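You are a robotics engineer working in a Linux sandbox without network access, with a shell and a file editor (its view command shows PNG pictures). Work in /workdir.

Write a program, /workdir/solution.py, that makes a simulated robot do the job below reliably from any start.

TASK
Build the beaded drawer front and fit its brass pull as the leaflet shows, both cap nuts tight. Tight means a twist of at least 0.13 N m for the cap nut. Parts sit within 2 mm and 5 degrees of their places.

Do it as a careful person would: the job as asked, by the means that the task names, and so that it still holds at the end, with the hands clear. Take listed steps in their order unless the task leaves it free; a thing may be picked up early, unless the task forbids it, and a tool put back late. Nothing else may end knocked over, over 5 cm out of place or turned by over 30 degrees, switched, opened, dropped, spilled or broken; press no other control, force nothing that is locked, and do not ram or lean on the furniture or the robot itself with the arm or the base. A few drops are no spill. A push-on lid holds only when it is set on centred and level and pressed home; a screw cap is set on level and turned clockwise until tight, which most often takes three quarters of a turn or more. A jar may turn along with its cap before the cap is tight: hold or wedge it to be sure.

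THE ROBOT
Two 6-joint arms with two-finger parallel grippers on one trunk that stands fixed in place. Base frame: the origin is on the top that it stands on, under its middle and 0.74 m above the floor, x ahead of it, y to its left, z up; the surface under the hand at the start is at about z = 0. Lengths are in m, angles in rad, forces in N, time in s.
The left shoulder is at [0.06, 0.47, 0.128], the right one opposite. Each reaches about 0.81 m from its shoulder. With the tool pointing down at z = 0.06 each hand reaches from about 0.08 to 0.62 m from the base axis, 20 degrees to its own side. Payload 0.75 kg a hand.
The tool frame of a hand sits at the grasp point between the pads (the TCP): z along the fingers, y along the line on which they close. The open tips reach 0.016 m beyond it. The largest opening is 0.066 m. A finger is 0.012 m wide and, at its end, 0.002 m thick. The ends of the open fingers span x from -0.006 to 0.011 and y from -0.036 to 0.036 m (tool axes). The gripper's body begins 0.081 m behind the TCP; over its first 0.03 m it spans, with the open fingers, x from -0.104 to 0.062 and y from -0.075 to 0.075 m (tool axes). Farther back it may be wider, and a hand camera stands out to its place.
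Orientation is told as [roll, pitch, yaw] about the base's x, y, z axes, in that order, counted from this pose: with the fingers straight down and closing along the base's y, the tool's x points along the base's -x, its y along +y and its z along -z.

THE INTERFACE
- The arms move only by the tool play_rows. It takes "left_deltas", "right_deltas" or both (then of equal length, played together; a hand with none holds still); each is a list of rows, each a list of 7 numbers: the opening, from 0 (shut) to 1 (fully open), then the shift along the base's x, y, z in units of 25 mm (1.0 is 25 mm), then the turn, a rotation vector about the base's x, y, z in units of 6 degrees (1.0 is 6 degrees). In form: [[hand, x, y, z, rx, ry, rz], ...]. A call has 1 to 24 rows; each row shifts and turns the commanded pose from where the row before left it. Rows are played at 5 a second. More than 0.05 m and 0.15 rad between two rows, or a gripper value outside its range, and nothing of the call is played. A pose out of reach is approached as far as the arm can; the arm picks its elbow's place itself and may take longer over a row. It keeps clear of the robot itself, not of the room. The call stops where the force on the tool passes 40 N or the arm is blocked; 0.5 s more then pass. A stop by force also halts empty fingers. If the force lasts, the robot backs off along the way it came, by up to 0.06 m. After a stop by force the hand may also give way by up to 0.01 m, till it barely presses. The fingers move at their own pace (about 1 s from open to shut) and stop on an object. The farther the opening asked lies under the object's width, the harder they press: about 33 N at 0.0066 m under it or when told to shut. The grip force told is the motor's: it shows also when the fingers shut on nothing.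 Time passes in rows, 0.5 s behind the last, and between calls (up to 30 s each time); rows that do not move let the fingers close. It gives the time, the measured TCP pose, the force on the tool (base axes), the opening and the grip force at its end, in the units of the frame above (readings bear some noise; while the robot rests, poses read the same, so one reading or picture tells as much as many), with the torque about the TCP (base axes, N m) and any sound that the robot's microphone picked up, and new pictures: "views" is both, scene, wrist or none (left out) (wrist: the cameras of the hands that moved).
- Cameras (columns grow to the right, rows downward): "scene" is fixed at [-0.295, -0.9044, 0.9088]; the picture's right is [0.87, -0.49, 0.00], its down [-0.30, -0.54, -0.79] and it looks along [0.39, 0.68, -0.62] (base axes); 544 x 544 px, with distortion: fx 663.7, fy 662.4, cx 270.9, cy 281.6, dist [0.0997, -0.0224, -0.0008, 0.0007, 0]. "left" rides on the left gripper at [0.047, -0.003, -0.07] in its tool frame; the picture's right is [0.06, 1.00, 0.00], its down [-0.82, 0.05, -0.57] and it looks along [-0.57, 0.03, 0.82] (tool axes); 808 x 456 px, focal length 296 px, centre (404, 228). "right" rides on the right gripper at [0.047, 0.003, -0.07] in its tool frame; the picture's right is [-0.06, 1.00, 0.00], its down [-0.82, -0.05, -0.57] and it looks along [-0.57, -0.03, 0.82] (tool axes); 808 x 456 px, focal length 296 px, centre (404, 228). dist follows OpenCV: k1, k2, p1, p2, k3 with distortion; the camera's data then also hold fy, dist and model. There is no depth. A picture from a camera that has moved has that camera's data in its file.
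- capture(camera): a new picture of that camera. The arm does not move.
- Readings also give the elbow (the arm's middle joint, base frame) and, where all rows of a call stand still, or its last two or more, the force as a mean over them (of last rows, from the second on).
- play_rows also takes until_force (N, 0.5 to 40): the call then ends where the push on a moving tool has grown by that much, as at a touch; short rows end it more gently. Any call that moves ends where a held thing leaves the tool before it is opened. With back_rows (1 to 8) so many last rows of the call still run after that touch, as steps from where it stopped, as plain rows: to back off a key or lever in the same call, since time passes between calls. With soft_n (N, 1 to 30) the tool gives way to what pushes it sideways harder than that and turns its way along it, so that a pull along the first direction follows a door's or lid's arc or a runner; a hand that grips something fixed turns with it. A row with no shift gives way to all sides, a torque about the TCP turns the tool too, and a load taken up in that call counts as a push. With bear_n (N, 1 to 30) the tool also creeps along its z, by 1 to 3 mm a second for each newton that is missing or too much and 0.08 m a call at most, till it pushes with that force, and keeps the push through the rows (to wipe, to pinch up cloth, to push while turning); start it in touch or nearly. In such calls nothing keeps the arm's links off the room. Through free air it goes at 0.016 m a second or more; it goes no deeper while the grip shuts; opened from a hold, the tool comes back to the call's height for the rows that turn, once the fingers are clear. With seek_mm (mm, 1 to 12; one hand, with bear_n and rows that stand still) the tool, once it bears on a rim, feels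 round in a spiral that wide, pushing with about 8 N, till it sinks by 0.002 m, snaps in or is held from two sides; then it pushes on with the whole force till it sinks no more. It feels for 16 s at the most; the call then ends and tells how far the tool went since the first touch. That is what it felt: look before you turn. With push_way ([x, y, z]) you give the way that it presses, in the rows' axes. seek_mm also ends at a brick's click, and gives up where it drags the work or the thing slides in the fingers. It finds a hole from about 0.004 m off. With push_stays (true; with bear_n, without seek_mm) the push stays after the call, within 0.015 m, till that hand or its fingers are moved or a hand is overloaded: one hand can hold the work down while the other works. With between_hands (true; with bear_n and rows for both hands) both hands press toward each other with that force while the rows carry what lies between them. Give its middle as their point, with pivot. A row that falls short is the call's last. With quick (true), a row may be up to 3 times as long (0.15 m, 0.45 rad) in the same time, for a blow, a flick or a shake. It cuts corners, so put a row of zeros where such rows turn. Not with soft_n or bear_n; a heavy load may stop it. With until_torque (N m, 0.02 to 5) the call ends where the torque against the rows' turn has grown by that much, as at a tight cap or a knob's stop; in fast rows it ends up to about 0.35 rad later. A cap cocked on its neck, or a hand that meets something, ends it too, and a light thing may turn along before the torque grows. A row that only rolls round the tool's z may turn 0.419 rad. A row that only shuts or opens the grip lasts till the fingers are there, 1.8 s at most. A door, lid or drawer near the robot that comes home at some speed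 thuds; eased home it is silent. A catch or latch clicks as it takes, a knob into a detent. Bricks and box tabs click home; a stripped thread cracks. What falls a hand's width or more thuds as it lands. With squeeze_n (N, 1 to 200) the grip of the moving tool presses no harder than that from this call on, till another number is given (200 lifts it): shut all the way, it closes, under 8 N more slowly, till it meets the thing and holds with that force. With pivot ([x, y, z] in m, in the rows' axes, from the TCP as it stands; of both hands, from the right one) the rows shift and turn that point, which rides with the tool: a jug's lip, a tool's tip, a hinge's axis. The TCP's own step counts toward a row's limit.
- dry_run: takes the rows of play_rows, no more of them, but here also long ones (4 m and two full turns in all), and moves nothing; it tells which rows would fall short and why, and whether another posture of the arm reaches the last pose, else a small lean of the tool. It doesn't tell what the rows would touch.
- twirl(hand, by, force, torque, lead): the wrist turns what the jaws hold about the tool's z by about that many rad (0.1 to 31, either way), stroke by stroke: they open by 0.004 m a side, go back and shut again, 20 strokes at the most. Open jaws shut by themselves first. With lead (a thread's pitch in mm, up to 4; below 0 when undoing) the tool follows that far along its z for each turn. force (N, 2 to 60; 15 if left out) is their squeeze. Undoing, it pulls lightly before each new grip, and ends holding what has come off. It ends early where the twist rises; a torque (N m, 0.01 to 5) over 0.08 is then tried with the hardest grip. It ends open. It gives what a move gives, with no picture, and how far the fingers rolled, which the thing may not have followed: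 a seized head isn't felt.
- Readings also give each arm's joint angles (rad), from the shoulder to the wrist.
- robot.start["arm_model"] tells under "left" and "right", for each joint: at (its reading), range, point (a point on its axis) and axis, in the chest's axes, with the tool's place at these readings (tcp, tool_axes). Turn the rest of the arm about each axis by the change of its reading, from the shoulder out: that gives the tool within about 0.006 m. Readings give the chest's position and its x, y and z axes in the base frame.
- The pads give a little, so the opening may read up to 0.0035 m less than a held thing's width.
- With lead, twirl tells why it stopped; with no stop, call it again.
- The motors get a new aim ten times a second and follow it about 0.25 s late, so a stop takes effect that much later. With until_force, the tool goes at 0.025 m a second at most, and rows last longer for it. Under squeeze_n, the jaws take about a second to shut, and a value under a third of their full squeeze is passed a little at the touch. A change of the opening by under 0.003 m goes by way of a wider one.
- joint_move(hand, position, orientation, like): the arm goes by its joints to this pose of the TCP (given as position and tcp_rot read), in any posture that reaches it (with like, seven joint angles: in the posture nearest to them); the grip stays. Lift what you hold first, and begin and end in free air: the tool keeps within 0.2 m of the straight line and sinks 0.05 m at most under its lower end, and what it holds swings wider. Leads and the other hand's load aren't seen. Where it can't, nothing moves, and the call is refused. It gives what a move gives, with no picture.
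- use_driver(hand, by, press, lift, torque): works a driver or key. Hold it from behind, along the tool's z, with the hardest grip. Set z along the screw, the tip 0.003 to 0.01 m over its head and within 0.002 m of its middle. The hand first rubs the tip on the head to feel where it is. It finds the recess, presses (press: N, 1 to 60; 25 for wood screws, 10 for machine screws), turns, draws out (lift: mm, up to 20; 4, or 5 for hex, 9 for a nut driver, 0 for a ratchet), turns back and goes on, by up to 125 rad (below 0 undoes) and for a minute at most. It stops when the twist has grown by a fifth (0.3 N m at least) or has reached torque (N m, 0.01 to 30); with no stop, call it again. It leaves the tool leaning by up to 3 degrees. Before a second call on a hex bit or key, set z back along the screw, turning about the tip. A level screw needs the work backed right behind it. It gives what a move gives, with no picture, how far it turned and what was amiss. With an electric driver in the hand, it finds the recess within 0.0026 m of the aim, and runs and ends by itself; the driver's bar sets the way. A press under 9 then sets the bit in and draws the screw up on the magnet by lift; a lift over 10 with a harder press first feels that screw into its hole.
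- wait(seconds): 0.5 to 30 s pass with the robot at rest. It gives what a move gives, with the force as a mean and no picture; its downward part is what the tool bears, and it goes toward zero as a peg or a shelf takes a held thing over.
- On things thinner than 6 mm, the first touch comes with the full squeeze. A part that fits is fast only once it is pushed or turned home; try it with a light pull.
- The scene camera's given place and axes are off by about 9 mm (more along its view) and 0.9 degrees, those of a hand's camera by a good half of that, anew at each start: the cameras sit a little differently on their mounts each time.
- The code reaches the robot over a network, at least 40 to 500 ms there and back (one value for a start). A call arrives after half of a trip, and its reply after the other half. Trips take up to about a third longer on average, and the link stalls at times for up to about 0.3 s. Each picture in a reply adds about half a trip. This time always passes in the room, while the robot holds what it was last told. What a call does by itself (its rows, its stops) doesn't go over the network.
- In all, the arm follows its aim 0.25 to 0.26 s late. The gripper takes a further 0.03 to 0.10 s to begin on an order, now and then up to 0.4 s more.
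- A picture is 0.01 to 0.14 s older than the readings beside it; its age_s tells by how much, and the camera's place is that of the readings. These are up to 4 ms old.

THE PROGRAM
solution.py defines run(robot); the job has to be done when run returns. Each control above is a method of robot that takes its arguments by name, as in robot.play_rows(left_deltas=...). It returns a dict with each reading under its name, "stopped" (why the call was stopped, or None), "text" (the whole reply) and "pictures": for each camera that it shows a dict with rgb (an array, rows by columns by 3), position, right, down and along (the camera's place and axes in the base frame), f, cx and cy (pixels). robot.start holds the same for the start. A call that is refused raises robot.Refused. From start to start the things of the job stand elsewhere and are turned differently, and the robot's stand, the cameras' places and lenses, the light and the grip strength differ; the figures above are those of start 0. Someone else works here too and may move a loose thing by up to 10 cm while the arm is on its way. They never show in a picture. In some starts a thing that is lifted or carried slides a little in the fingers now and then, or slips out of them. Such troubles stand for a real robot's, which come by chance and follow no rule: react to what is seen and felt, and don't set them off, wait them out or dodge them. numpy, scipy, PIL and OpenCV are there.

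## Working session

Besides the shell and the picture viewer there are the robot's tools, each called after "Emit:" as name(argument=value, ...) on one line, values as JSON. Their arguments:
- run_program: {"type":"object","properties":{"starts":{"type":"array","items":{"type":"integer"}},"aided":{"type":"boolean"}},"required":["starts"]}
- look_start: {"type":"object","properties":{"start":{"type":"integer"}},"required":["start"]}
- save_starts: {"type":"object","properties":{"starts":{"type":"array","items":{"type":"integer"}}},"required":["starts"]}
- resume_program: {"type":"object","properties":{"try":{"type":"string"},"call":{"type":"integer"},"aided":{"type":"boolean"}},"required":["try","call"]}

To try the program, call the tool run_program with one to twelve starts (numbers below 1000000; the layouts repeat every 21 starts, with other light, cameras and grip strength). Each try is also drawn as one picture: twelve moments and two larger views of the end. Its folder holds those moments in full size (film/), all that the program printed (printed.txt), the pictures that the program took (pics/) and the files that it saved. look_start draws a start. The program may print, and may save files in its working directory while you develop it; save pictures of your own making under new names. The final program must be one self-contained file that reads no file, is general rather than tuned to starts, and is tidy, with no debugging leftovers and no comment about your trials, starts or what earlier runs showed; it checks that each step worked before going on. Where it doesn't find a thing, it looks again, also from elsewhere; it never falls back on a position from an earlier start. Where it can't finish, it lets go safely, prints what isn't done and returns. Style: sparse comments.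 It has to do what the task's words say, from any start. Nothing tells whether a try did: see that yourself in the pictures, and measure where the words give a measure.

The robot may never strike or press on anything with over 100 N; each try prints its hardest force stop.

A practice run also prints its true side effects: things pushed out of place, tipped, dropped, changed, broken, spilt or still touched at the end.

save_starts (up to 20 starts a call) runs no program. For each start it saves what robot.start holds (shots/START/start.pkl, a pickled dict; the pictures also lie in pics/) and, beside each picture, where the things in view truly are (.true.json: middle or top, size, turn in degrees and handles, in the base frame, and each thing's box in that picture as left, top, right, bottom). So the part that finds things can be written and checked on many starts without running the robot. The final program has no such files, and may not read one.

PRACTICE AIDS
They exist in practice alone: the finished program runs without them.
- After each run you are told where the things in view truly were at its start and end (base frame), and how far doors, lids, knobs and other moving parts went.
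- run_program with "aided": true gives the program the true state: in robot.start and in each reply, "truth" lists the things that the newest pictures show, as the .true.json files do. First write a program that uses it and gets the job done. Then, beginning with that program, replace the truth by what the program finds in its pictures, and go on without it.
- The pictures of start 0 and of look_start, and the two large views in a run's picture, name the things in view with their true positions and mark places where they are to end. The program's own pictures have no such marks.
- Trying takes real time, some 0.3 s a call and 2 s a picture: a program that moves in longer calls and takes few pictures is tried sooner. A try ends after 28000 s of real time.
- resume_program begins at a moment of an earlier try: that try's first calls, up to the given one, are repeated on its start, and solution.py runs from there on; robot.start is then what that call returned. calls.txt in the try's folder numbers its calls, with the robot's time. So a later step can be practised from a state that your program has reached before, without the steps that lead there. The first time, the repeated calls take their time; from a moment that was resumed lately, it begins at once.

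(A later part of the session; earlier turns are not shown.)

Emit:
run_program(starts=[1,4,5,8,10,12,14,15,17,18,19,20])

```text
start 1: the program ran to its end; ended at 42 s after 18 calls; force stops 0; side effects: none; picture: runs/006_start1/film.png
truly, at the start (base frame, m): drawer front middle [0.347, -0.041, 0.031], turned -178.0 degrees; short frame piece middle [0.251, 0.258, 0.013], turned -88.0 degrees; long frame piece middle [0.391, 0.263, 0.013], turned -88.0 degrees; long bead middle [0.454, -0.374, 0.017], turned -93.0 degrees; short bead middle [0.378, -0.309, 0.017], turned -93.0 degrees; pull foot middle [0.253, -0.173, 0.01], turned -52.0 degrees; short frame piece middle [0.073, 0.225, 0.007], turned -117.0 degrees; long frame piece middle [0.461, 0.266, 0.013], turned -88.0 degrees; long bead middle [0.414, -0.371, 0.017], turned -93.0 degrees; short bead middle [0.37, -0.429, 0.017], turned -93.0 degrees; pull foot middle [0.448, -0.192, 0.01], turned -72.0 degrees; pull bar middle [0.316, -0.366, 0.017], turned -93.0 degrees; cap nut middle [0.26, -0.405, 0.013], turned -117.0 degrees; cap nut middle [0.243, -0.449, 0.013], turned -93.0 degrees; fingertip towel middle [0.454, 0.479, 0.019]; fingertip towel middle [0.28, 0.51, 0.023]
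truly, at the end (base frame, m): drawer front middle [0.347, -0.041, 0.031], turned -178.0 degrees; short frame piece middle [0.251, 0.258, 0.013], turned -88.0 degrees; long frame piece middle [0.391, 0.263, 0.013], turned -88.0 degrees; long bead middle [0.454, -0.374, 0.017], turned -93.0 degrees; short bead middle [0.378, -0.309, 0.017], turned -93.0 degrees; pull foot middle [0.253, -0.173, 0.01], turned -52.0 degrees; short frame piece middle [0.073, 0.225, 0.007], turned -117.0 degrees; long frame piece middle [0.461, 0.266, 0.013], turned -88.0 degrees; long bead middle [0.414, -0.371, 0.017], turned -93.0 degrees; short bead middle [0.37, -0.429, 0.017], turned -93.0 degrees; pull foot middle [0.448, -0.192, 0.01], turned -72.0 degrees; pull bar middle [0.316, -0.366, 0.017], turned -93.0 degrees; cap nut middle [0.26, -0.405, 0.013], turned -117.0 degrees; cap nut middle [0.243, -0.449, 0.013], turned -93.0 degrees; fingertip towel middle [0.28, 0.51, 0.023]; bead board middle [0.346, -0.367, 0.007], turned -93.0 degrees
59.23220419883728

start 4: the program ran to its end; ended at 49 s after 18 calls; force stops 0; side effects: none; picture: runs/006_start4/film.png
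truly, at the start (base frame, m): drawer front middle [0.333, -0.009, 0.031], turned -90.0 degrees; short frame piece middle [0.253, 0.296, 0.013], turned -90.0 degrees; long frame piece middle [0.393, 0.295, 0.013], turned -90.0 degrees; long bead middle [0.445, -0.304, 0.017], turned -87.0 degrees; short bead middle [0.362, -0.249, 0.017], turned -87.0 degrees; pull foot middle [0.337, -0.408, 0.016], turned -7.0 degrees; short frame piece middle [0.124, 0.279, 0.007], turned 91.0 degrees; long frame piece middle [0.463, 0.295, 0.013], turned -90.0 degrees; long bead middle [0.405, -0.306, 0.017], turned -87.0 degrees; short bead middle [0.369, -0.369, 0.017], turned -87.0 degrees; pull foot middle [0.486, -0.075, 0.01], turned -89.0 degrees; pull bar middle [0.308, -0.312, 0.017], turned -87.0 degrees; cap nut middle [0.241, -0.344, 0.013], turned -87.0 degrees; cap nut middle [0.245, -0.416, 0.013], turned -176.0 degrees; drawer front leaflet middle [0.617, 0.039, 0.133], turned -88.0 degrees; bead board middle [0.338, -0.31, 0.007], turned -87.0 degrees
truly, at the end (base frame, m): drawer front middle [0.333, -0.009, 0.031], turned -90.0 degrees; short frame piece middle [0.253, 0.296, 0.013], turned -90.0 degrees; long frame piece middle [0.393, 0.295, 0.013], turned -90.0 degrees; long bead middle [0.445, -0.304, 0.017], turned -87.0 degrees; short bead middle [0.362, -0.249, 0.017], turned -87.0 degrees; pull foot middle [0.337, -0.408, 0.016], turned -7.0 degrees; short frame piece middle [0.124, 0.279, 0.007], turned 91.0 degrees; long frame piece middle [0.463, 0.295, 0.013], turned -90.0 degrees; long bead middle [0.405, -0.306, 0.017], turned -87.0 degrees; short bead middle [0.369, -0.369, 0.017], turned -87.0 degrees; pull foot middle [0.486, -0.075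, 0.01], turned -89.0 degrees; pull bar middle [0.308, -0.312, 0.017], turned -87.0 degrees; cap nut middle [0.241, -0.344, 0.013], turned -87.0 degrees; cap nut middle [0.245, -0.416, 0.013], turned -176.0 degrees; blue pyjama top middle [0.324, -0.55, 0.029]; fingertip towel middle [0.28, 0.56, 0.023]
61.79599165916443

start 5: the program ran to its end; ended at 44 s after 18 calls; force stops 0; side effects: none; picture: runs/006_start5/film.png
truly, at the start (base frame, m): drawer front middle [0.33, -0.005, 0.031], turned -90.0 degrees; short frame piece middle [0.109, 0.29, 0.007], turned -80.0 degrees; long frame piece middle [0.381, 0.308, 0.013], turned -86.0 degrees; long bead middle [0.468, -0.305, 0.017], turned -90.0 degrees; short bead middle [0.388, -0.245, 0.017], turned -90.0 degrees; pull foot middle [0.455, -0.051, 0.01], turned 40.0 degrees; short frame piece middle [0.245, 0.314, 0.013], turned 88.0 degrees; long frame piece middle [0.45, 0.313, 0.013], turned -86.0 degrees; long bead middle [0.428, -0.305, 0.017], turned -90.0 degrees; short bead middle [0.388, -0.365, 0.017], turned -90.0 degrees; pull bar middle [0.33, -0.305, 0.017], turned -90.0 degrees; cap nut middle [0.262, -0.333, 0.013], turned -90.0 degrees; cap nut middle [0.249, -0.384, 0.013], turned -31.0 degrees; bead board middle [0.36, -0.305, 0.007], turned -90.0 degrees; frame board middle [0.346, 0.306, 0.005], turned -86.0 degrees; blue pyjama top middle [0.324, -0.55, 0.029]
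truly, at the end (base frame, m): drawer front middle [0.33, -0.005, 0.031], turned -90.0 degrees; short frame piece middle [0.109, 0.29, 0.007], turned -80.0 degrees; long frame piece middle [0.381, 0.308, 0.013], turned -86.0 degrees; long bead middle [0.468, -0.305, 0.017], turned -90.0 degrees; short bead middle [0.388, -0.245, 0.017], turned -90.0 degrees; pull foot middle [0.455, -0.051, 0.01], turned 40.0 degrees; short frame piece middle [0.245, 0.314, 0.013], turned 88.0 degrees; long frame piece middle [0.45, 0.313, 0.013], turned -86.0 degrees; long bead middle [0.428, -0.305, 0.017], turned -90.0 degrees; short bead middle [0.388, -0.365, 0.017], turned -90.0 degrees; pull foot middle [0.092, -0.265, 0.01], turned 91.0 degrees; pull bar middle [0.33, -0.305, 0.017], turned -90.0 degrees; cap nut middle [0.262, -0.333, 0.013], turned -90.0 degrees; cap nut middle [0.249, -0.384, 0.013], turned -31.0 degrees; blue pyjama top middle [0.324, -0.55, 0.029]; fingertip towel middle [0.28, 0.56, 0.023]
64.84448647499084

start 8: the program ran to its end; ended at 43 s after 18 calls; force stops 0; side effects: none; picture: runs/006_start8/film.png
truly, at the start (base frame, m): drawer front middle [0.356, 0.052, 0.031], turned -91.0 degrees; short frame piece middle [0.255, 0.345, 0.013], turned -90.0 degrees; long frame piece middle [0.059, 0.215, 0.007], turned 38.0 degrees; long bead middle [0.459, -0.264, 0.017], turned -90.0 degrees; short bead middle [0.378, -0.204, 0.017], turned -90.0 degrees; pull foot middle [0.195, 0.182, 0.01], turned 149.0 degrees; short frame piece middle [0.363, 0.358, 0.013], turned 89.0 degrees; long frame piece middle [0.465, 0.345, 0.013], turned -90.0 degrees; long bead middle [0.419, -0.264, 0.017], turned -90.0 degrees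; short bead middle [0.379, -0.324, 0.017], turned -90.0 degrees; pull foot middle [0.489, -0.112, 0.01], turned 124.0 degrees; pull bar middle [0.321, -0.265, 0.017], turned -90.0 degrees; cap nut middle [0.253, -0.293, 0.013], turned -90.0 degrees; cap nut middle [0.253, -0.353, 0.013], turned -90.0 degrees; bead board middle [0.351, -0.265, 0.007], turned -90.0 degrees; blue pyjama top middle [0.324, -0.5, 0.029]
truly, at the end (base frame, m): drawer front middle [0.356, 0.052, 0.031], turned -91.0 degrees; short frame piece middle [0.255, 0.345, 0.013], turned -90.0 degrees; long frame piece middle [0.059, 0.215, 0.007], turned 38.0 degrees; long bead middle [0.459, -0.264, 0.017], turned -90.0 degrees; short bead middle [0.378, -0.204, 0.017], turned -90.0 degrees; pull foot middle [0.195, 0.182, 0.01], turned 149.0 degrees; short frame piece middle [0.363, 0.358, 0.013], turned 89.0 degrees; long frame piece middle [0.465, 0.345, 0.013], turned -90.0 degrees; long bead middle [0.419, -0.264, 0.017], turned -90.0 degrees; short bead middle [0.379, -0.324, 0.017], turned -90.0 degrees; pull foot middle [0.489, -0.112, 0.01], turned 124.0 degrees; pull bar middle [0.321, -0.265, 0.017], turned -90.0 degrees; cap nut middle [0.253, -0.293, 0.013], turned -90.0 degrees; cap nut middle [0.253, -0.353, 0.013], turned -90.0 degrees; blue pyjama top middle [0.324, -0.5, 0.029]; fingertip towel middle [0.28, 0.61, 0.023]
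63.82093262672424

start 10: the program ran to its end; ended at 43 s after 18 calls; force stops 0; side effects: none; picture: runs/006_start10/film.png
truly, at the start (base frame, m): drawer front middle [0.28, 0.095, 0.031], turned -90.0 degrees; short frame piece middle [0.062, 0.258, 0.007], turned 113.0 degrees; long frame piece middle [0.347, 0.399, 0.013], turned -90.0 degrees; long bead middle [0.418, -0.205, 0.017], turned -90.0 degrees; short bead middle [0.338, -0.145, 0.017], turned -90.0 degrees; pull foot middle [0.415, -0.051, 0.01], turned 122.0 degrees; short frame piece middle [0.277, 0.399, 0.013], turned -90.0 degrees; long frame piece middle [0.417, 0.399, 0.013], turned -90.0 degrees; long bead middle [0.378, -0.205, 0.017], turned -90.0 degrees; short bead middle [0.338, -0.265, 0.017], turned -90.0 degrees; pull foot middle [0.3, -0.308, 0.016], turned 19.0 degrees; pull bar middle [0.28, -0.205, 0.017], turned -90.0 degrees; cap nut middle [0.194, -0.237, 0.013], turned 13.0 degrees; cap nut middle [0.211, -0.284, 0.013], turned 32.0 degrees; bead board middle [0.31, -0.205, 0.007], turned -90.0 degrees; drawer front leaflet middle [0.575, 0.098, 0.133], turned -89.0 degrees
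truly, at the end (base frame, m): drawer front middle [0.28, 0.095, 0.031], turned -90.0 degrees; short frame piece middle [0.062, 0.258, 0.007], turned 113.0 degrees; long frame piece middle [0.347, 0.399, 0.013], turned -90.0 degrees; long bead middle [0.418, -0.205, 0.017], turned -90.0 degrees; short bead middle [0.338, -0.145, 0.017], turned -90.0 degrees; pull foot middle [0.415, -0.051, 0.01], turned 122.0 degrees; short frame piece middle [0.277, 0.399, 0.013], turned -90.0 degrees; long frame piece middle [0.417, 0.399, 0.013], turned -90.0 degrees; long bead middle [0.378, -0.205, 0.017], turned -90.0 degrees; short bead middle [0.338, -0.265, 0.017], turned -90.0 degrees; pull foot middle [0.3, -0.308, 0.016], turned 19.0 degrees; pull bar middle [0.28, -0.205, 0.017], turned -90.0 degrees; cap nut middle [0.194, -0.237, 0.013], turned 13.0 degrees; cap nut middle [0.211, -0.284, 0.013], turned 32.0 degrees; blue pyjama top middle [0.274, -0.45, 0.029]; frame board middle [0.312, 0.399, 0.005], turned -90.0 degrees
63.32664084434509

start 12: the program ran to its end; ended at 45 s after 18 calls; force stops 0; side effects: none; picture: runs/006_start12/film.png
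truly, at the start (base frame, m): drawer front middle [0.346, 0.093, 0.031], turned -91.0 degrees; short frame piece middle [0.285, 0.383, 0.013], turned 102.0 degrees; long frame piece middle [0.395, 0.395, 0.013], turned -90.0 degrees; long bead middle [0.468, -0.205, 0.017], turned -90.0 degrees; short bead middle [0.388, -0.145, 0.017], turned -90.0 degrees; pull foot middle [0.218, 0.041, 0.01], turned 156.0 degrees; short frame piece middle [0.575, 0.407, 0.007], turned -120.0 degrees; long frame piece middle [0.465, 0.395, 0.013], turned -90.0 degrees; long bead middle [0.428, -0.205, 0.017], turned -90.0 degrees; short bead middle [0.388, -0.265, 0.017], turned -90.0 degrees; pull foot middle [0.112, -0.081, 0.01], turned -108.0 degrees; pull bar middle [0.33, -0.205, 0.017], turned -90.0 degrees; cap nut middle [0.262, -0.233, 0.013], turned -90.0 degrees; cap nut middle [0.246, -0.29, 0.013], turned 165.0 degrees; bead board middle [0.36, -0.205, 0.007], turned -90.0 degrees; drawer front leaflet middle [0.657, 0.065, 0.133], turned -93.0 degrees
truly, at the end (base frame, m): drawer front middle [0.346, 0.093, 0.031], turned -91.0 degrees; short frame piece middle [0.285, 0.383, 0.013], turned 102.0 degrees; long frame piece middle [0.395, 0.395, 0.013], turned -90.0 degrees; long bead middle [0.468, -0.205, 0.017], turned -90.0 degrees; short bead middle [0.388, -0.145, 0.017], turned -90.0 degrees; pull foot middle [0.218, 0.041, 0.01], turned 156.0 degrees; short frame piece middle [0.575, 0.407, 0.007], turned -120.0 degrees; long frame piece middle [0.465, 0.395, 0.013], turned -90.0 degrees; long bead middle [0.428, -0.205, 0.017], turned -90.0 degrees; short bead middle [0.388, -0.265, 0.017], turned -90.0 degrees; pull foot middle [0.112, -0.081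, 0.01], turned -108.0 degrees; pull bar middle [0.33, -0.205, 0.017], turned -90.0 degrees; cap nut middle [0.262, -0.233, 0.013], turned -90.0 degrees; cap nut middle [0.246, -0.29, 0.013], turned 165.0 degrees; blue pyjama top middle [0.324, -0.45, 0.029]; frame board middle [0.36, 0.395, 0.005], turned -90.0 degrees
66.26910305023193

start 14: the program ran to its end; ended at 50 s after 18 calls; force stops 0; side effects: none; picture: runs/006_start14/film.png
truly, at the start (base frame, m): drawer front middle [0.294, 0.091, 0.031], turned -87.0 degrees; short frame piece middle [0.117, 0.183, 0.007], turned 120.0 degrees; long frame piece middle [0.346, 0.409, 0.013], turned -90.0 degrees; long bead middle [0.418, -0.205, 0.017], turned -90.0 degrees; short bead middle [0.338, -0.145, 0.017], turned -90.0 degrees; pull foot middle [0.151, -0.176, 0.01], turned 149.0 degrees; short frame piece middle [0.214, 0.416, 0.013], turned 82.0 degrees; long frame piece middle [0.416, 0.409, 0.013], turned -90.0 degrees; long bead middle [0.378, -0.205, 0.017], turned -90.0 degrees; short bead middle [0.338, -0.265, 0.017], turned -90.0 degrees; pull foot middle [0.537, -0.198, 0.01], turned 30.0 degrees; pull bar middle [0.28, -0.205, 0.017], turned -90.0 degrees; cap nut middle [0.212, -0.233, 0.013], turned -90.0 degrees; cap nut middle [0.212, -0.293, 0.013], turned -90.0 degrees; bead board middle [0.31, -0.205, 0.007], turned -90.0 degrees; drawer front leaflet middle [0.569, 0.144, 0.133], turned -89.0 degrees
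truly, at the end (base frame, m): drawer front middle [0.294, 0.091, 0.031], turned -87.0 degrees; short frame piece middle [0.117, 0.183, 0.007], turned 120.0 degrees; long frame piece middle [0.346, 0.409, 0.013], turned -90.0 degrees; long bead middle [0.418, -0.205, 0.017], turned -90.0 degrees; short bead middle [0.338, -0.145, 0.017], turned -90.0 degrees; pull foot middle [0.151, -0.176, 0.01], turned 149.0 degrees; short frame piece middle [0.214, 0.416, 0.013], turned 82.0 degrees; long frame piece middle [0.416, 0.409, 0.013], turned -90.0 degrees; long bead middle [0.378, -0.205, 0.017], turned -90.0 degrees; short bead middle [0.338, -0.265, 0.017], turned -90.0 degrees; pull foot middle [0.537, -0.198, 0.01], turned 30.0 degrees; pull bar middle [0.28, -0.205, 0.017], turned -90.0 degrees; cap nut middle [0.212, -0.233, 0.013], turned -90.0 degrees; cap nut middle [0.212, -0.293, 0.013], turned -90.0 degrees; blue pyjama top middle [0.274, -0.45, 0.029]; frame board middle [0.311, 0.409, 0.005], turned -90.0 degrees
64.22531938552856

start 15: the program ran to its end; ended at 43 s after 18 calls; force stops 0; side effects: none; picture: runs/006_start15/film.png
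truly, at the start (base frame, m): drawer front middle [0.291, 0.133, 0.031], turned -162.0 degrees; short frame piece middle [0.237, 0.446, 0.013], turned -87.0 degrees; long frame piece middle [0.377, 0.454, 0.013], turned -87.0 degrees; long bead middle [0.466, -0.169, 0.017], turned -93.0 degrees; short bead middle [0.389, -0.106, 0.017], turned -93.0 degrees; pull foot middle [0.106, -0.091, 0.01], turned -121.0 degrees; short frame piece middle [0.307, 0.45, 0.013], turned -87.0 degrees; long frame piece middle [0.446, 0.458, 0.013], turned -87.0 degrees; long bead middle [0.426, -0.168, 0.017], turned -93.0 degrees; short bead middle [0.384, -0.226, 0.017], turned -93.0 degrees; pull foot middle [0.139, -0.161, 0.01], turned 178.0 degrees; pull bar middle [0.328, -0.163, 0.017], turned -93.0 degrees; cap nut middle [0.259, -0.188, 0.013], turned -93.0 degrees; cap nut middle [0.257, -0.248, 0.013], turned -93.0 degrees; bead board middle [0.358, -0.165, 0.007], turned -93.0 degrees; drawer front leaflet middle [0.644, 0.211, 0.133], turned -96.0 degrees
truly, at the end (base frame, m): drawer front middle [0.291, 0.133, 0.031], turned -162.0 degrees; short frame piece middle [0.237, 0.446, 0.013], turned -87.0 degrees; long frame piece middle [0.377, 0.454, 0.013], turned -87.0 degrees; long bead middle [0.466, -0.169, 0.017], turned -93.0 degrees; short bead middle [0.389, -0.106, 0.017], turned -93.0 degrees; pull foot middle [0.106, -0.091, 0.01], turned -121.0 degrees; short frame piece middle [0.307, 0.45, 0.013], turned -87.0 degrees; long frame piece middle [0.446, 0.458, 0.013], turned -87.0 degrees; long bead middle [0.426, -0.168, 0.017], turned -93.0 degrees; short bead middle [0.384, -0.226, 0.017], turned -93.0 degrees; pull foot middle [0.139, -0.161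, 0.01], turned 178.0 degrees; pull bar middle [0.328, -0.163, 0.017], turned -93.0 degrees; cap nut middle [0.259, -0.188, 0.013], turned -93.0 degrees; cap nut middle [0.257, -0.248, 0.013], turned -93.0 degrees; blue pyjama top middle [0.324, -0.4, 0.029]; frame board middle [0.342, 0.452, 0.005], turned -87.0 degrees
63.459455490112305

start 17: the program ran to its end; ended at 48 s after 18 calls; force stops 0; side effects: none; picture: runs/006_start17/film.png
truly, at the start (base frame, m): drawer front middle [0.28, 0.095, 0.031], turned -90.0 degrees; short frame piece middle [0.05, 0.25, 0.007], turned 146.0 degrees; long frame piece middle [0.349, 0.398, 0.013], turned -90.0 degrees; long bead middle [0.418, -0.205, 0.017], turned -90.0 degrees; short bead middle [0.338, -0.145, 0.017], turned -90.0 degrees; pull foot middle [0.079, -0.176, 0.01], turned 120.0 degrees; short frame piece middle [0.279, 0.398, 0.013], turned -90.0 degrees; long frame piece middle [0.419, 0.398, 0.013], turned -90.0 degrees; long bead middle [0.378, -0.205, 0.017], turned -90.0 degrees; short bead middle [0.338, -0.265, 0.017], turned -90.0 degrees; pull foot middle [0.519, -0.203, 0.01], turned -110.0 degrees; pull bar middle [0.28, -0.205, 0.017], turned -90.0 degrees; cap nut middle [0.212, -0.233, 0.013], turned -90.0 degrees; cap nut middle [0.212, -0.293, 0.013], turned -90.0 degrees; bead board middle [0.31, -0.205, 0.007], turned -90.0 degrees; drawer front leaflet middle [0.586, 0.05, 0.133], turned -88.0 degrees
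truly, at the end (base frame, m): drawer front middle [0.28, 0.095, 0.031], turned -90.0 degrees; short frame piece middle [0.05, 0.25, 0.007], turned 146.0 degrees; long frame piece middle [0.349, 0.398, 0.013], turned -90.0 degrees; long bead middle [0.418, -0.205, 0.017], turned -90.0 degrees; short bead middle [0.338, -0.145, 0.017], turned -90.0 degrees; pull foot middle [0.079, -0.176, 0.01], turned 120.0 degrees; short frame piece middle [0.279, 0.398, 0.013], turned -90.0 degrees; long frame piece middle [0.419, 0.398, 0.013], turned -90.0 degrees; long bead middle [0.378, -0.205, 0.017], turned -90.0 degrees; short bead middle [0.338, -0.265, 0.017], turned -90.0 degrees; pull foot middle [0.519, -0.203, 0.01], turned -110.0 degrees; pull bar middle [0.28, -0.205, 0.017], turned -90.0 degrees; cap nut middle [0.212, -0.233, 0.013], turned -90.0 degrees; cap nut middle [0.212, -0.293, 0.013], turned -90.0 degrees; blue pyjama top middle [0.274, -0.45, 0.029]; frame board middle [0.314, 0.398, 0.005], turned -90.0 degrees
62.36680865287781

start 18: the program ran to its end; ended at 43 s after 18 calls; force stops 0; side effects: none; picture: runs/006_start18/film.png
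truly, at the start (base frame, m): drawer front middle [0.338, 0.166, 0.031], turned 21.0 degrees; short frame piece middle [0.255, 0.445, 0.013], turned -90.0 degrees; long frame piece middle [0.395, 0.445, 0.013], turned -90.0 degrees; long bead middle [0.468, -0.155, 0.017], turned -90.0 degrees; short bead middle [0.375, -0.076, 0.017], turned -67.0 degrees; pull foot middle [0.364, -0.006, 0.01], turned 48.0 degrees; short frame piece middle [0.325, 0.445, 0.013], turned -90.0 degrees; long frame piece middle [0.465, 0.445, 0.013], turned -90.0 degrees; long bead middle [0.428, -0.155, 0.017], turned -90.0 degrees; short bead middle [0.388, -0.215, 0.017], turned -90.0 degrees; pull foot middle [0.54, -0.091, 0.01], turned -95.0 degrees; pull bar middle [0.33, -0.155, 0.017], turned -90.0 degrees; cap nut middle [0.251, -0.182, 0.013], turned 92.0 degrees; cap nut middle [0.262, -0.243, 0.013], turned -90.0 degrees; bead board middle [0.36, -0.155, 0.007], turned -90.0 degrees; blue pyjama top middle [0.324, -0.4, 0.029]
truly, at the end (base frame, m): drawer front middle [0.338, 0.166, 0.031], turned 21.0 degrees; short frame piece middle [0.255, 0.445, 0.013], turned -90.0 degrees; long frame piece middle [0.395, 0.445, 0.013], turned -90.0 degrees; long bead middle [0.468, -0.155, 0.017], turned -90.0 degrees; short bead middle [0.375, -0.076, 0.017], turned -67.0 degrees; pull foot middle [0.364, -0.006, 0.01], turned 48.0 degrees; short frame piece middle [0.325, 0.445, 0.013], turned -90.0 degrees; long frame piece middle [0.465, 0.445, 0.013], turned -90.0 degrees; long bead middle [0.428, -0.155, 0.017], turned -90.0 degrees; short bead middle [0.388, -0.215, 0.017], turned -90.0 degrees; pull foot middle [0.54, -0.091, 0.01], turned -95.0 degrees; pull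 bar middle [0.33, -0.155, 0.017], turned -90.0 degrees; cap nut middle [0.251, -0.182, 0.013], turned 92.0 degrees; cap nut middle [0.262, -0.243, 0.013], turned -90.0 degrees; blue pyjama top middle [0.324, -0.4, 0.029]; frame board middle [0.36, 0.445, 0.005], turned -90.0 degrees
65.57828140258789

start 19: the program ran to its end; ended at 43 s after 18 calls; force stops 0; side effects: none; picture: runs/006_start19/film.png
truly, at the start (base frame, m): drawer front middle [0.33, -0.055, 0.031], turned -90.0 degrees; short frame piece middle [0.142, 0.303, 0.007], turned 109.0 degrees; long frame piece middle [0.395, 0.245, 0.013], turned -90.0 degrees; long bead middle [0.468, -0.355, 0.017], turned -90.0 degrees; short bead middle [0.388, -0.295, 0.017], turned -90.0 degrees; pull foot middle [0.182, -0.183, 0.01], turned 105.0 degrees; short frame piece middle [0.325, 0.245, 0.013], turned -90.0 degrees; long frame piece middle [0.465, 0.245, 0.013], turned -90.0 degrees; long bead middle [0.428, -0.355, 0.017], turned -90.0 degrees; short bead middle [0.388, -0.415, 0.017], turned -90.0 degrees; pull foot middle [0.18, -0.357, 0.01], turned -59.0 degrees; pull bar middle [0.33, -0.355, 0.017], turned -90.0 degrees; cap nut middle [0.262, -0.383, 0.013], turned -90.0 degrees; cap nut middle [0.262, -0.443, 0.013], turned -90.0 degrees; fingertip towel middle [0.454, 0.479, 0.019]; fingertip towel middle [0.28, 0.51, 0.023]
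truly, at the end (base frame, m): drawer front middle [0.33, -0.055, 0.031], turned -90.0 degrees; short frame piece middle [0.142, 0.303, 0.007], turned 109.0 degrees; long frame piece middle [0.395, 0.245, 0.013], turned -90.0 degrees; long bead middle [0.468, -0.355, 0.017], turned -90.0 degrees; short bead middle [0.388, -0.295, 0.017], turned -90.0 degrees; pull foot middle [0.182, -0.183, 0.01], turned 105.0 degrees; short frame piece middle [0.325, 0.245, 0.013], turned -90.0 degrees; long frame piece middle [0.465, 0.245, 0.013], turned -90.0 degrees; long bead middle [0.428, -0.355, 0.017], turned -90.0 degrees; short bead middle [0.388, -0.415, 0.017], turned -90.0 degrees; pull foot middle [0.18, -0.357, 0.01], turned -59.0 degrees; pull bar middle [0.33, -0.355, 0.017], turned -90.0 degrees; cap nut middle [0.262, -0.383, 0.013], turned -90.0 degrees; cap nut middle [0.262, -0.443, 0.013], turned -90.0 degrees; fingertip towel middle [0.28, 0.51, 0.023]; blue pyjama top middle [0.324, -0.6, 0.029]
62.32430028915405

start 20: the program ran to its end; ended at 49 s after 18 calls; force stops 0; side effects: none; picture: runs/006_start20/film.png
truly, at the start (base frame, m): drawer front middle [0.335, -0.025, 0.031], turned -13.0 degrees; short frame piece middle [0.255, 0.245, 0.013], turned -90.0 degrees; long frame piece middle [0.395, 0.245, 0.013], turned -90.0 degrees; long bead middle [0.468, -0.355, 0.017], turned -90.0 degrees; short bead middle [0.388, -0.295, 0.017], turned -90.0 degrees; pull foot middle [0.622, -0.333, 0.01], turned 152.0 degrees; short frame piece middle [0.146, 0.26, 0.007], turned 85.0 degrees; long frame piece middle [0.465, 0.245, 0.013], turned -90.0 degrees; long bead middle [0.428, -0.355, 0.017], turned -90.0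 degrees; short bead middle [0.388, -0.415, 0.017], turned -90.0 degrees; pull foot middle [0.181, -0.367, 0.01], turned 174.0 degrees; pull bar middle [0.33, -0.355, 0.017], turned -90.0 degrees; cap nut middle [0.262, -0.383, 0.013], turned -90.0 degrees; cap nut middle [0.262, -0.443, 0.013], turned -90.0 degrees; bead board middle [0.36, -0.355, 0.007], turned -90.0 degrees; frame board middle [0.36, 0.245, 0.005], turned -90.0 degrees
truly, at the end (base frame, m): drawer front middle [0.335, -0.025, 0.031], turned -13.0 degrees; short frame piece middle [0.255, 0.245, 0.013], turned -90.0 degrees; long frame piece middle [0.395, 0.245, 0.013], turned -90.0 degrees; long bead middle [0.468, -0.355, 0.017], turned -90.0 degrees; short bead middle [0.388, -0.295, 0.017], turned -90.0 degrees; pull foot middle [0.622, -0.333, 0.01], turned 152.0 degrees; short frame piece middle [0.146, 0.26, 0.007], turned 85.0 degrees; long frame piece middle [0.465, 0.245, 0.013], turned -90.0 degrees; long bead middle [0.428, -0.355, 0.017], turned -90.0 degrees; short bead middle [0.388, -0.415, 0.017], turned -90.0 degrees; pull foot middle [0.181, -0.367, 0.01], turned 174.0 degrees; pull bar middle [0.33, -0.355, 0.017], turned -90.0 degrees; cap nut middle [0.262, -0.383, 0.013], turned -90.0 degrees; cap nut middle [0.262, -0.443, 0.013], turned -90.0 degrees; fingertip towel middle [0.28, 0.51, 0.023]; blue pyjama top middle [0.324, -0.6, 0.029]
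67.22482800483704
```

```bash
cd /workdir; cat runs/006_start1/calls.txt | head -5
```

```text
1 1.4 s joint_move
2 2.5 s joint_move
3 4.9 s play_rows
4 7.3 s play_rows
5 9.3 s play_rows
```

```bash
cd /workdir; ls; ls dev tmp runs; cat dev/probe_base.py dev/kin.py dev/vis0.py; cat solution.py | head -60
```

```text
dev
pics
runs
shots
solution.py
start0
tmp
dev:
an1.py
an2.py
an3.py
an4.py
an5.py
an6.py
an7.py
cal0.py
kin.py
probe_base.py
vis0.py

runs:
003_start0
004_start0
004_start21
004_start42
005_start0
006_start1
006_start10
006_start12
006_start14
006_start15
006_start17
006_start18
006_start19
006_start20
006_start4
006_start5
006_start8

tmp:
a.png
b.png
init.pkl
lay.py
mont.py
res.pkl
import numpy as np, pickle, time
from scipy.spatial.transform import Rotation as Rot
VERB=False
R0=np.diag([-1.,1.,-1.])
def rpy2R(r): return Rot.from_euler('xyz',r).as_matrix()@R0
def R2rpy(R): return Rot.from_matrix(R@R0).as_euler('xyz')
class P:
    def __init__(s,robot):
        s.r=robot; s.last=robot.start; s.log=[]; s.grip={'left':1.,'right':1.}
        s.cmd={h:(np.array(s.last[h+'_position']),rpy2R(s.last[h+'_tcp_rot'])) for h in('left','right')}
        s.rec('start',{},robot.start)
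    def rec(s,name,kw,out):
        s.log.append(dict(name=name,kw=kw,out=out,cmd={h:(v[0].copy(),v[1].copy()) for h,v in s.cmd.items()}))
        s.last={**s.last,**out}
    def call(s,name,**kw):
        out=getattr(s.r,name)(**kw); s.rec(name,kw,out); return out
    def pose(s,h): return np.array(s.last[h+'_position']),rpy2R(s.last[h+'_tcp_rot'])
    def move(s,h,p,R=None,grip=None,step=0.03,astep=0.12,hold=0,views='none',**kw):
        p0,Ra=s.cmd[h]; R=Ra if R is None else R; p=np.array(p,float)
        if grip is not None: s.grip[h]=grip
        d=p-p0; rv=Rot.from_matrix(R@Ra.T).as_rotvec()
        n=max(1,int(np.ceil(max(np.linalg.norm(d)/step,np.linalg.norm(rv)/astep))))
        rows=[[s.grip[h],*(d/n/0.025),*(rv/n/np.radians(6))]]*n+[[s.grip[h],0,0,0,0,0,0]]*hold
        s.cmd[h]=(p,R)
        while rows:
            out=s.call('play_rows',**{h+'_deltas':[list(map(float,r)) for r in rows[:24]]},views=views if len(rows)<=24 else 'none',**kw); rows=rows[24:]
            if out['stopped']: print('STOP',out['stopped']); break
        q,Q=s.pose(h)
        if VERB: print(h,'cmd',p.round(4),R2rpy(R).round(3),'err mm',((q-p)*1e3).round(1),'deg',np.degrees(Rot.from_matrix(Q@R.T).as_rotvec()).round(2),'F',s.last[h+'_ft_force'],'w',s.last[h+'_grip_width'],'t',s.last['t'])
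        return out
    def save(s): pickle.dump(s.log,open('log.pkl','wb'))
class Kin:
    def __init__(s,m,chest=(0,0,0.128)):
        idx=[i for i,a in enumerate(m['axis']) if np.linalg.norm(a)>0.5]
        s.idx=idx
        s.at=np.array(m['at'])[idx]; s.pt=np.array(m['point'])[idx]+chest
        ax=np.array(m['axis'])[idx]; s.ax=ax/np.linalg.norm(ax,axis=1)[:,None]
        s.rng=np.array(m['range'])[idx]
        s.T0=np.eye(4); u,_,v=np.linalg.svd(np.array(m['tool_axes']).T); s.T0[:3,:3]=u@v; s.T0[:3,3]=np.array(m['tcp'])+chest
    def fk(s,q,jac=False):
        T=np.eye(4); A=[];Pp=[]
        for a,p,d in zip(s.ax,s.pt,np.asarray(q)-s.at):
            A.append(T[:3,:3]@a); Pp.append(T[:3,:3]@p+T[:3,3])
            M=np.eye(4); M[:3,:3]=Rot.from_rotvec(a*d).as_matrix(); M[:3,3]=p-M[:3,:3]@p
            T=T@M
        T=T@s.T0
        if not jac: return T
        A=np.array(A);Pp=np.array(Pp)
        return T,np.vstack([np.cross(A,T[:3,3]-Pp).T,A.T]),A,Pp
    def ik(s,p,R,q):
        q=np.array(q,float)
        for _ in range(60):
            T,J,_,_=s.fk(q,True)
            e=np.r_[p-T[:3,3],Rot.from_matrix(R@T[:3,:3].T).as_rotvec()]
            if np.abs(e).max()<1e-7: break
            d=np.linalg.solve(J.T@J+1e-6*np.eye(6),J.T@e); q+=d*min(1,0.3/np.abs(d).max())
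        return q,np.abs(e).max()
import numpy as np, cv2, pickle
from scipy.spatial import ConvexHull
from scipy.spatial.transform import Rotation as Rot
from scipy.ndimage import map_coordinates
def pose(R=None,p=(0,0,0)):
    T=np.eye(4)
    if R is not None: T[:3,:3]=R
    T[:3,3]=p; return T
def inv(T): return pose(T[:3,:3].T,-T[:3,:3].T@T[:3,3])
def rotz(a): return Rot.from_rotvec([0,0,a]).as_matrix()
def xf(T,P): return np.asarray(P)@T[:3,:3].T+T[:3,3]
def exp6(v): return pose(Rot.from_rotvec(v[3:]).as_matrix(),v[:3])
def log6(T): return np.r_[T[:3,3],Rot.from_matrix(T[:3,:3]).as_rotvec()]
def campose(pic): 
    u,_,v=np.linalg.svd(np.array([pic['right'],pic['down'],pic['along']]).T)
    return pose(u@v,pic['position'])
F,CX,CY=295.9,403.5,227.5
def proj(P): return P[...,:2]/P[...,2:]*F+(CX,CY)
def rays(uv): return np.concatenate([(np.asarray(uv,float)-(CX,CY))/F,np.ones(np.shape(uv)[:-1]+(1,))],-1)
class Solid:
    def __init__(s,V,mat):
        s.V=V=np.array(V,float); s.mat=mat
        H=ConvexHull(V)
        _,first,face=np.unique(H.equations.round(5)+0.0,axis=0,return_index=True,return_inverse=True)
        face=face.ravel(); s.planes=H.equations[first]
        E=[(*np.delete(H.simplices[i],k),face[i],face[j]) for i in range(len(face)) for k,j in enumerate(H.neighbors[i]) if face[i]<face[j]]
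        s.E=np.array(E)
    def hit(s,o,D):
        den=D@s.planes[:,:3].T; num=-(s.planes[:,:3]@o+s.planes[:,3])
        with np.errstate(divide='ignore',invalid='ignore'): t=num/den
        lo=np.where(den<0,t,-np.inf).max(1); hi=np.where(den>0,t,np.inf).min(1)
        return np.where((lo<hi)&(lo>0),lo,np.inf)
def box(lx,ly,z0,z1,mat,x=0,y=0): return Solid([(x+a*lx/2,y+b*ly/2,z) for a in(-1,1) for b in(-1,1) for z in(z0,z1)],mat)
def lathe(prof,mat,x=0,y=0,n=16):
    a=np.arange(n)*2*np.pi/n
    return Solid(np.vstack([np.c_[x+r*np.cos(a),y+r*np.sin(a),np.full(n,z)] for r,z in prof]),mat)
def outline(S,T,step=5):
    o=inv(T)[:3,3]; front=S.planes[:,:3]@o+S.planes[:,3]>0
    E=S.E[front[S.E[:,2]]!=front[S.E[:,3]]]
    A,B=xf(T,S.V[E[:,0]]),xf(T,S.V[E[:,1]])
    n=np.clip(np.round(np.linalg.norm(A-B,axis=1)*F/np.maximum(0.06,(A[:,2]+B[:,2])/2)/step),1,200).astype(int)
    i=np.repeat(np.arange(len(E)),n); f=(np.concatenate([np.arange(k) for k in n])+.5)/n[i]
    P=A[i]+(B-A)[i]*f[:,None]
    N=np.cross(A,B)[i]; N*=-np.sign(N@xf(T,S.V.mean(0)))[:,None]
    nn=N[:,:2]/np.linalg.norm(N[:,:2],axis=1)[:,None]
    ok=P[:,2]>0.02
    return P[ok],nn[ok]
def cast(items,uv):
    D=rays(uv); best=np.full(len(D),np.inf); who=np.full(len(D),-1)
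    for k,(S,T) in enumerate(items):
        t=S.hit(inv(T)[:3,3],D@T[:3,:3]); m=t<best; best[m]=t[m]; who[m]=k
    return who
def draw(img,items,scale=1,col=(0,255,0),step=2):
    for k,(S,T) in enumerate(items):
        P,n=outline(S,T,step/scale); uv=proj(P); ok=cast(items,uv-0.3*n)==k
        for u,v in (uv[ok]+.5)*scale-.5:
            if 0<=u<img.shape[1]-1 and 0<=v<img.shape[0]-1: img[int(round(v)),int(round(u))]=col
    return img
def pics(run,h):
    L=pickle.load(open(run+'/log.pkl','rb'))
    return L,[e for e in L[1:] if h in e['out'].get('pictures',{})]
import numpy as np, pickle, time
from scipy.spatial.transform import Rotation as Rot
VERB=False
R0=np.diag([-1.,1.,-1.])
def rpy2R(r): return Rot.from_euler('xyz',r).as_matrix()@R0
def R2rpy(R): return Rot.from_matrix(R@R0).as_euler('xyz')
class P:
    def __init__(s,robot):
        s.r=robot; s.last=robot.start; s.log=[]; s.grip={'left':1.,'right':1.}
        s.cmd={h:(np.array(s.last[h+'_position']),rpy2R(s.last[h+'_tcp_rot'])) for h in('left','right')}
        s.rec('start',{},robot.start)
    def rec(s,name,kw,out):
        s.log.append(dict(name=name,kw=kw,out=out,cmd={h:(v[0].copy(),v[1].copy()) for h,v in s.cmd.items()}))
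        s.last={**s.last,**out}
    def call(s,name,**kw):
        out=getattr(s.r,name)(**kw); s.rec(name,kw,out); return out
    def pose(s,h): return np.array(s.last[h+'_position']),rpy2R(s.last[h+'_tcp_rot'])
    def move(s,h,p,R=None,grip=None,step=0.03,astep=0.12,hold=0,views='none',**kw):
        p0,Ra=s.cmd[h]; R=Ra if R is None else R; p=np.array(p,float)
        if grip is not None: s.grip[h]=grip
        d=p-p0; rv=Rot.from_matrix(R@Ra.T).as_rotvec()
        n=max(1,int(np.ceil(max(np.linalg.norm(d)/step,np.linalg.norm(rv)/astep))))
        rows=[[s.grip[h],*(d/n/0.025),*(rv/n/np.radians(6))]]*n+[[s.grip[h],0,0,0,0,0,0]]*hold
        s.cmd[h]=(p,R)
        while rows:
            out=s.call('play_rows',**{h+'_deltas':[list(map(float,r)) for r in rows[:24]]},views=views if len(rows)<=24 else 'none',**kw); rows=rows[24:]
            if out['stopped']: print('STOP',out['stopped']); break
        q,Q=s.pose(h)
        if VERB: print(h,'cmd',p.round(4),R2rpy(R).round(3),'err mm',((q-p)*1e3).round(1),'deg',np.degrees(Rot.from_matrix(Q@R.T).as_rotvec()).round(2),'F',s.last[h+'_ft_force'],'w',s.last[h+'_grip_width'],'t',s.last['t'])
        return out
    def save(s): pickle.dump(s.log,open('log.pkl','wb'))
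class Kin:
    def __init__(s,m,chest=(0,0,0.128)):
        idx=[i for i,a in enumerate(m['axis']) if np.linalg.norm(a)>0.5]
        s.idx=idx
        s.at=np.array(m['at'])[idx]; s.pt=np.array(m['point'])[idx]+chest
        ax=np.array(m['axis'])[idx]; s.ax=ax/np.linalg.norm(ax,axis=1)[:,None]
        s.rng=np.array(m['range'])[idx]
        s.T0=np.eye(4); u,_,v=np.linalg.svd(np.array(m['tool_axes']).T); s.T0[:3,:3]=u@v; s.T0[:3,3]=np.array(m['tcp'])+chest
    def fk(s,q,jac=False):
        T=np.eye(4); A=[];Pp=[]
        for a,p,d in zip(s.ax,s.pt,np.asarray(q)-s.at):
            A.append(T[:3,:3]@a); Pp.append(T[:3,:3]@p+T[:3,3])
            M=np.eye(4); M[:3,:3]=Rot.from_rotvec(a*d).as_matrix(); M[:3,3]=p-M[:3,:3]@p
            T=T@M
        T=T@s.T0
        if not jac: return T
        A=np.array(A);Pp=np.array(Pp)
        return T,np.vstack([np.cross(A,T[:3,3]-Pp).T,A.T]),A,Pp
    def ik(s,p,R,q):
        q=np.array(q,float)
        for _ in range(60):
            T,J,_,_=s.fk(q,True)
            e=np.r_[p-T[:3,3],Rot.from_matrix(R@T[:3,:3].T).as_rotvec()]
            if np.abs(e).max()<1e-7: break
            d=np.linalg.solve(J.T@J+1e-6*np.eye(6),J.T@e); q+=d*min(1,0.3/np.abs(d).max())
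        return q,np.abs(e).max()
def run(robot):
    p=P(robot); r=np.radians; t0=time.time()
    def jm(h,pos,rpy=(0,0,0)):
```

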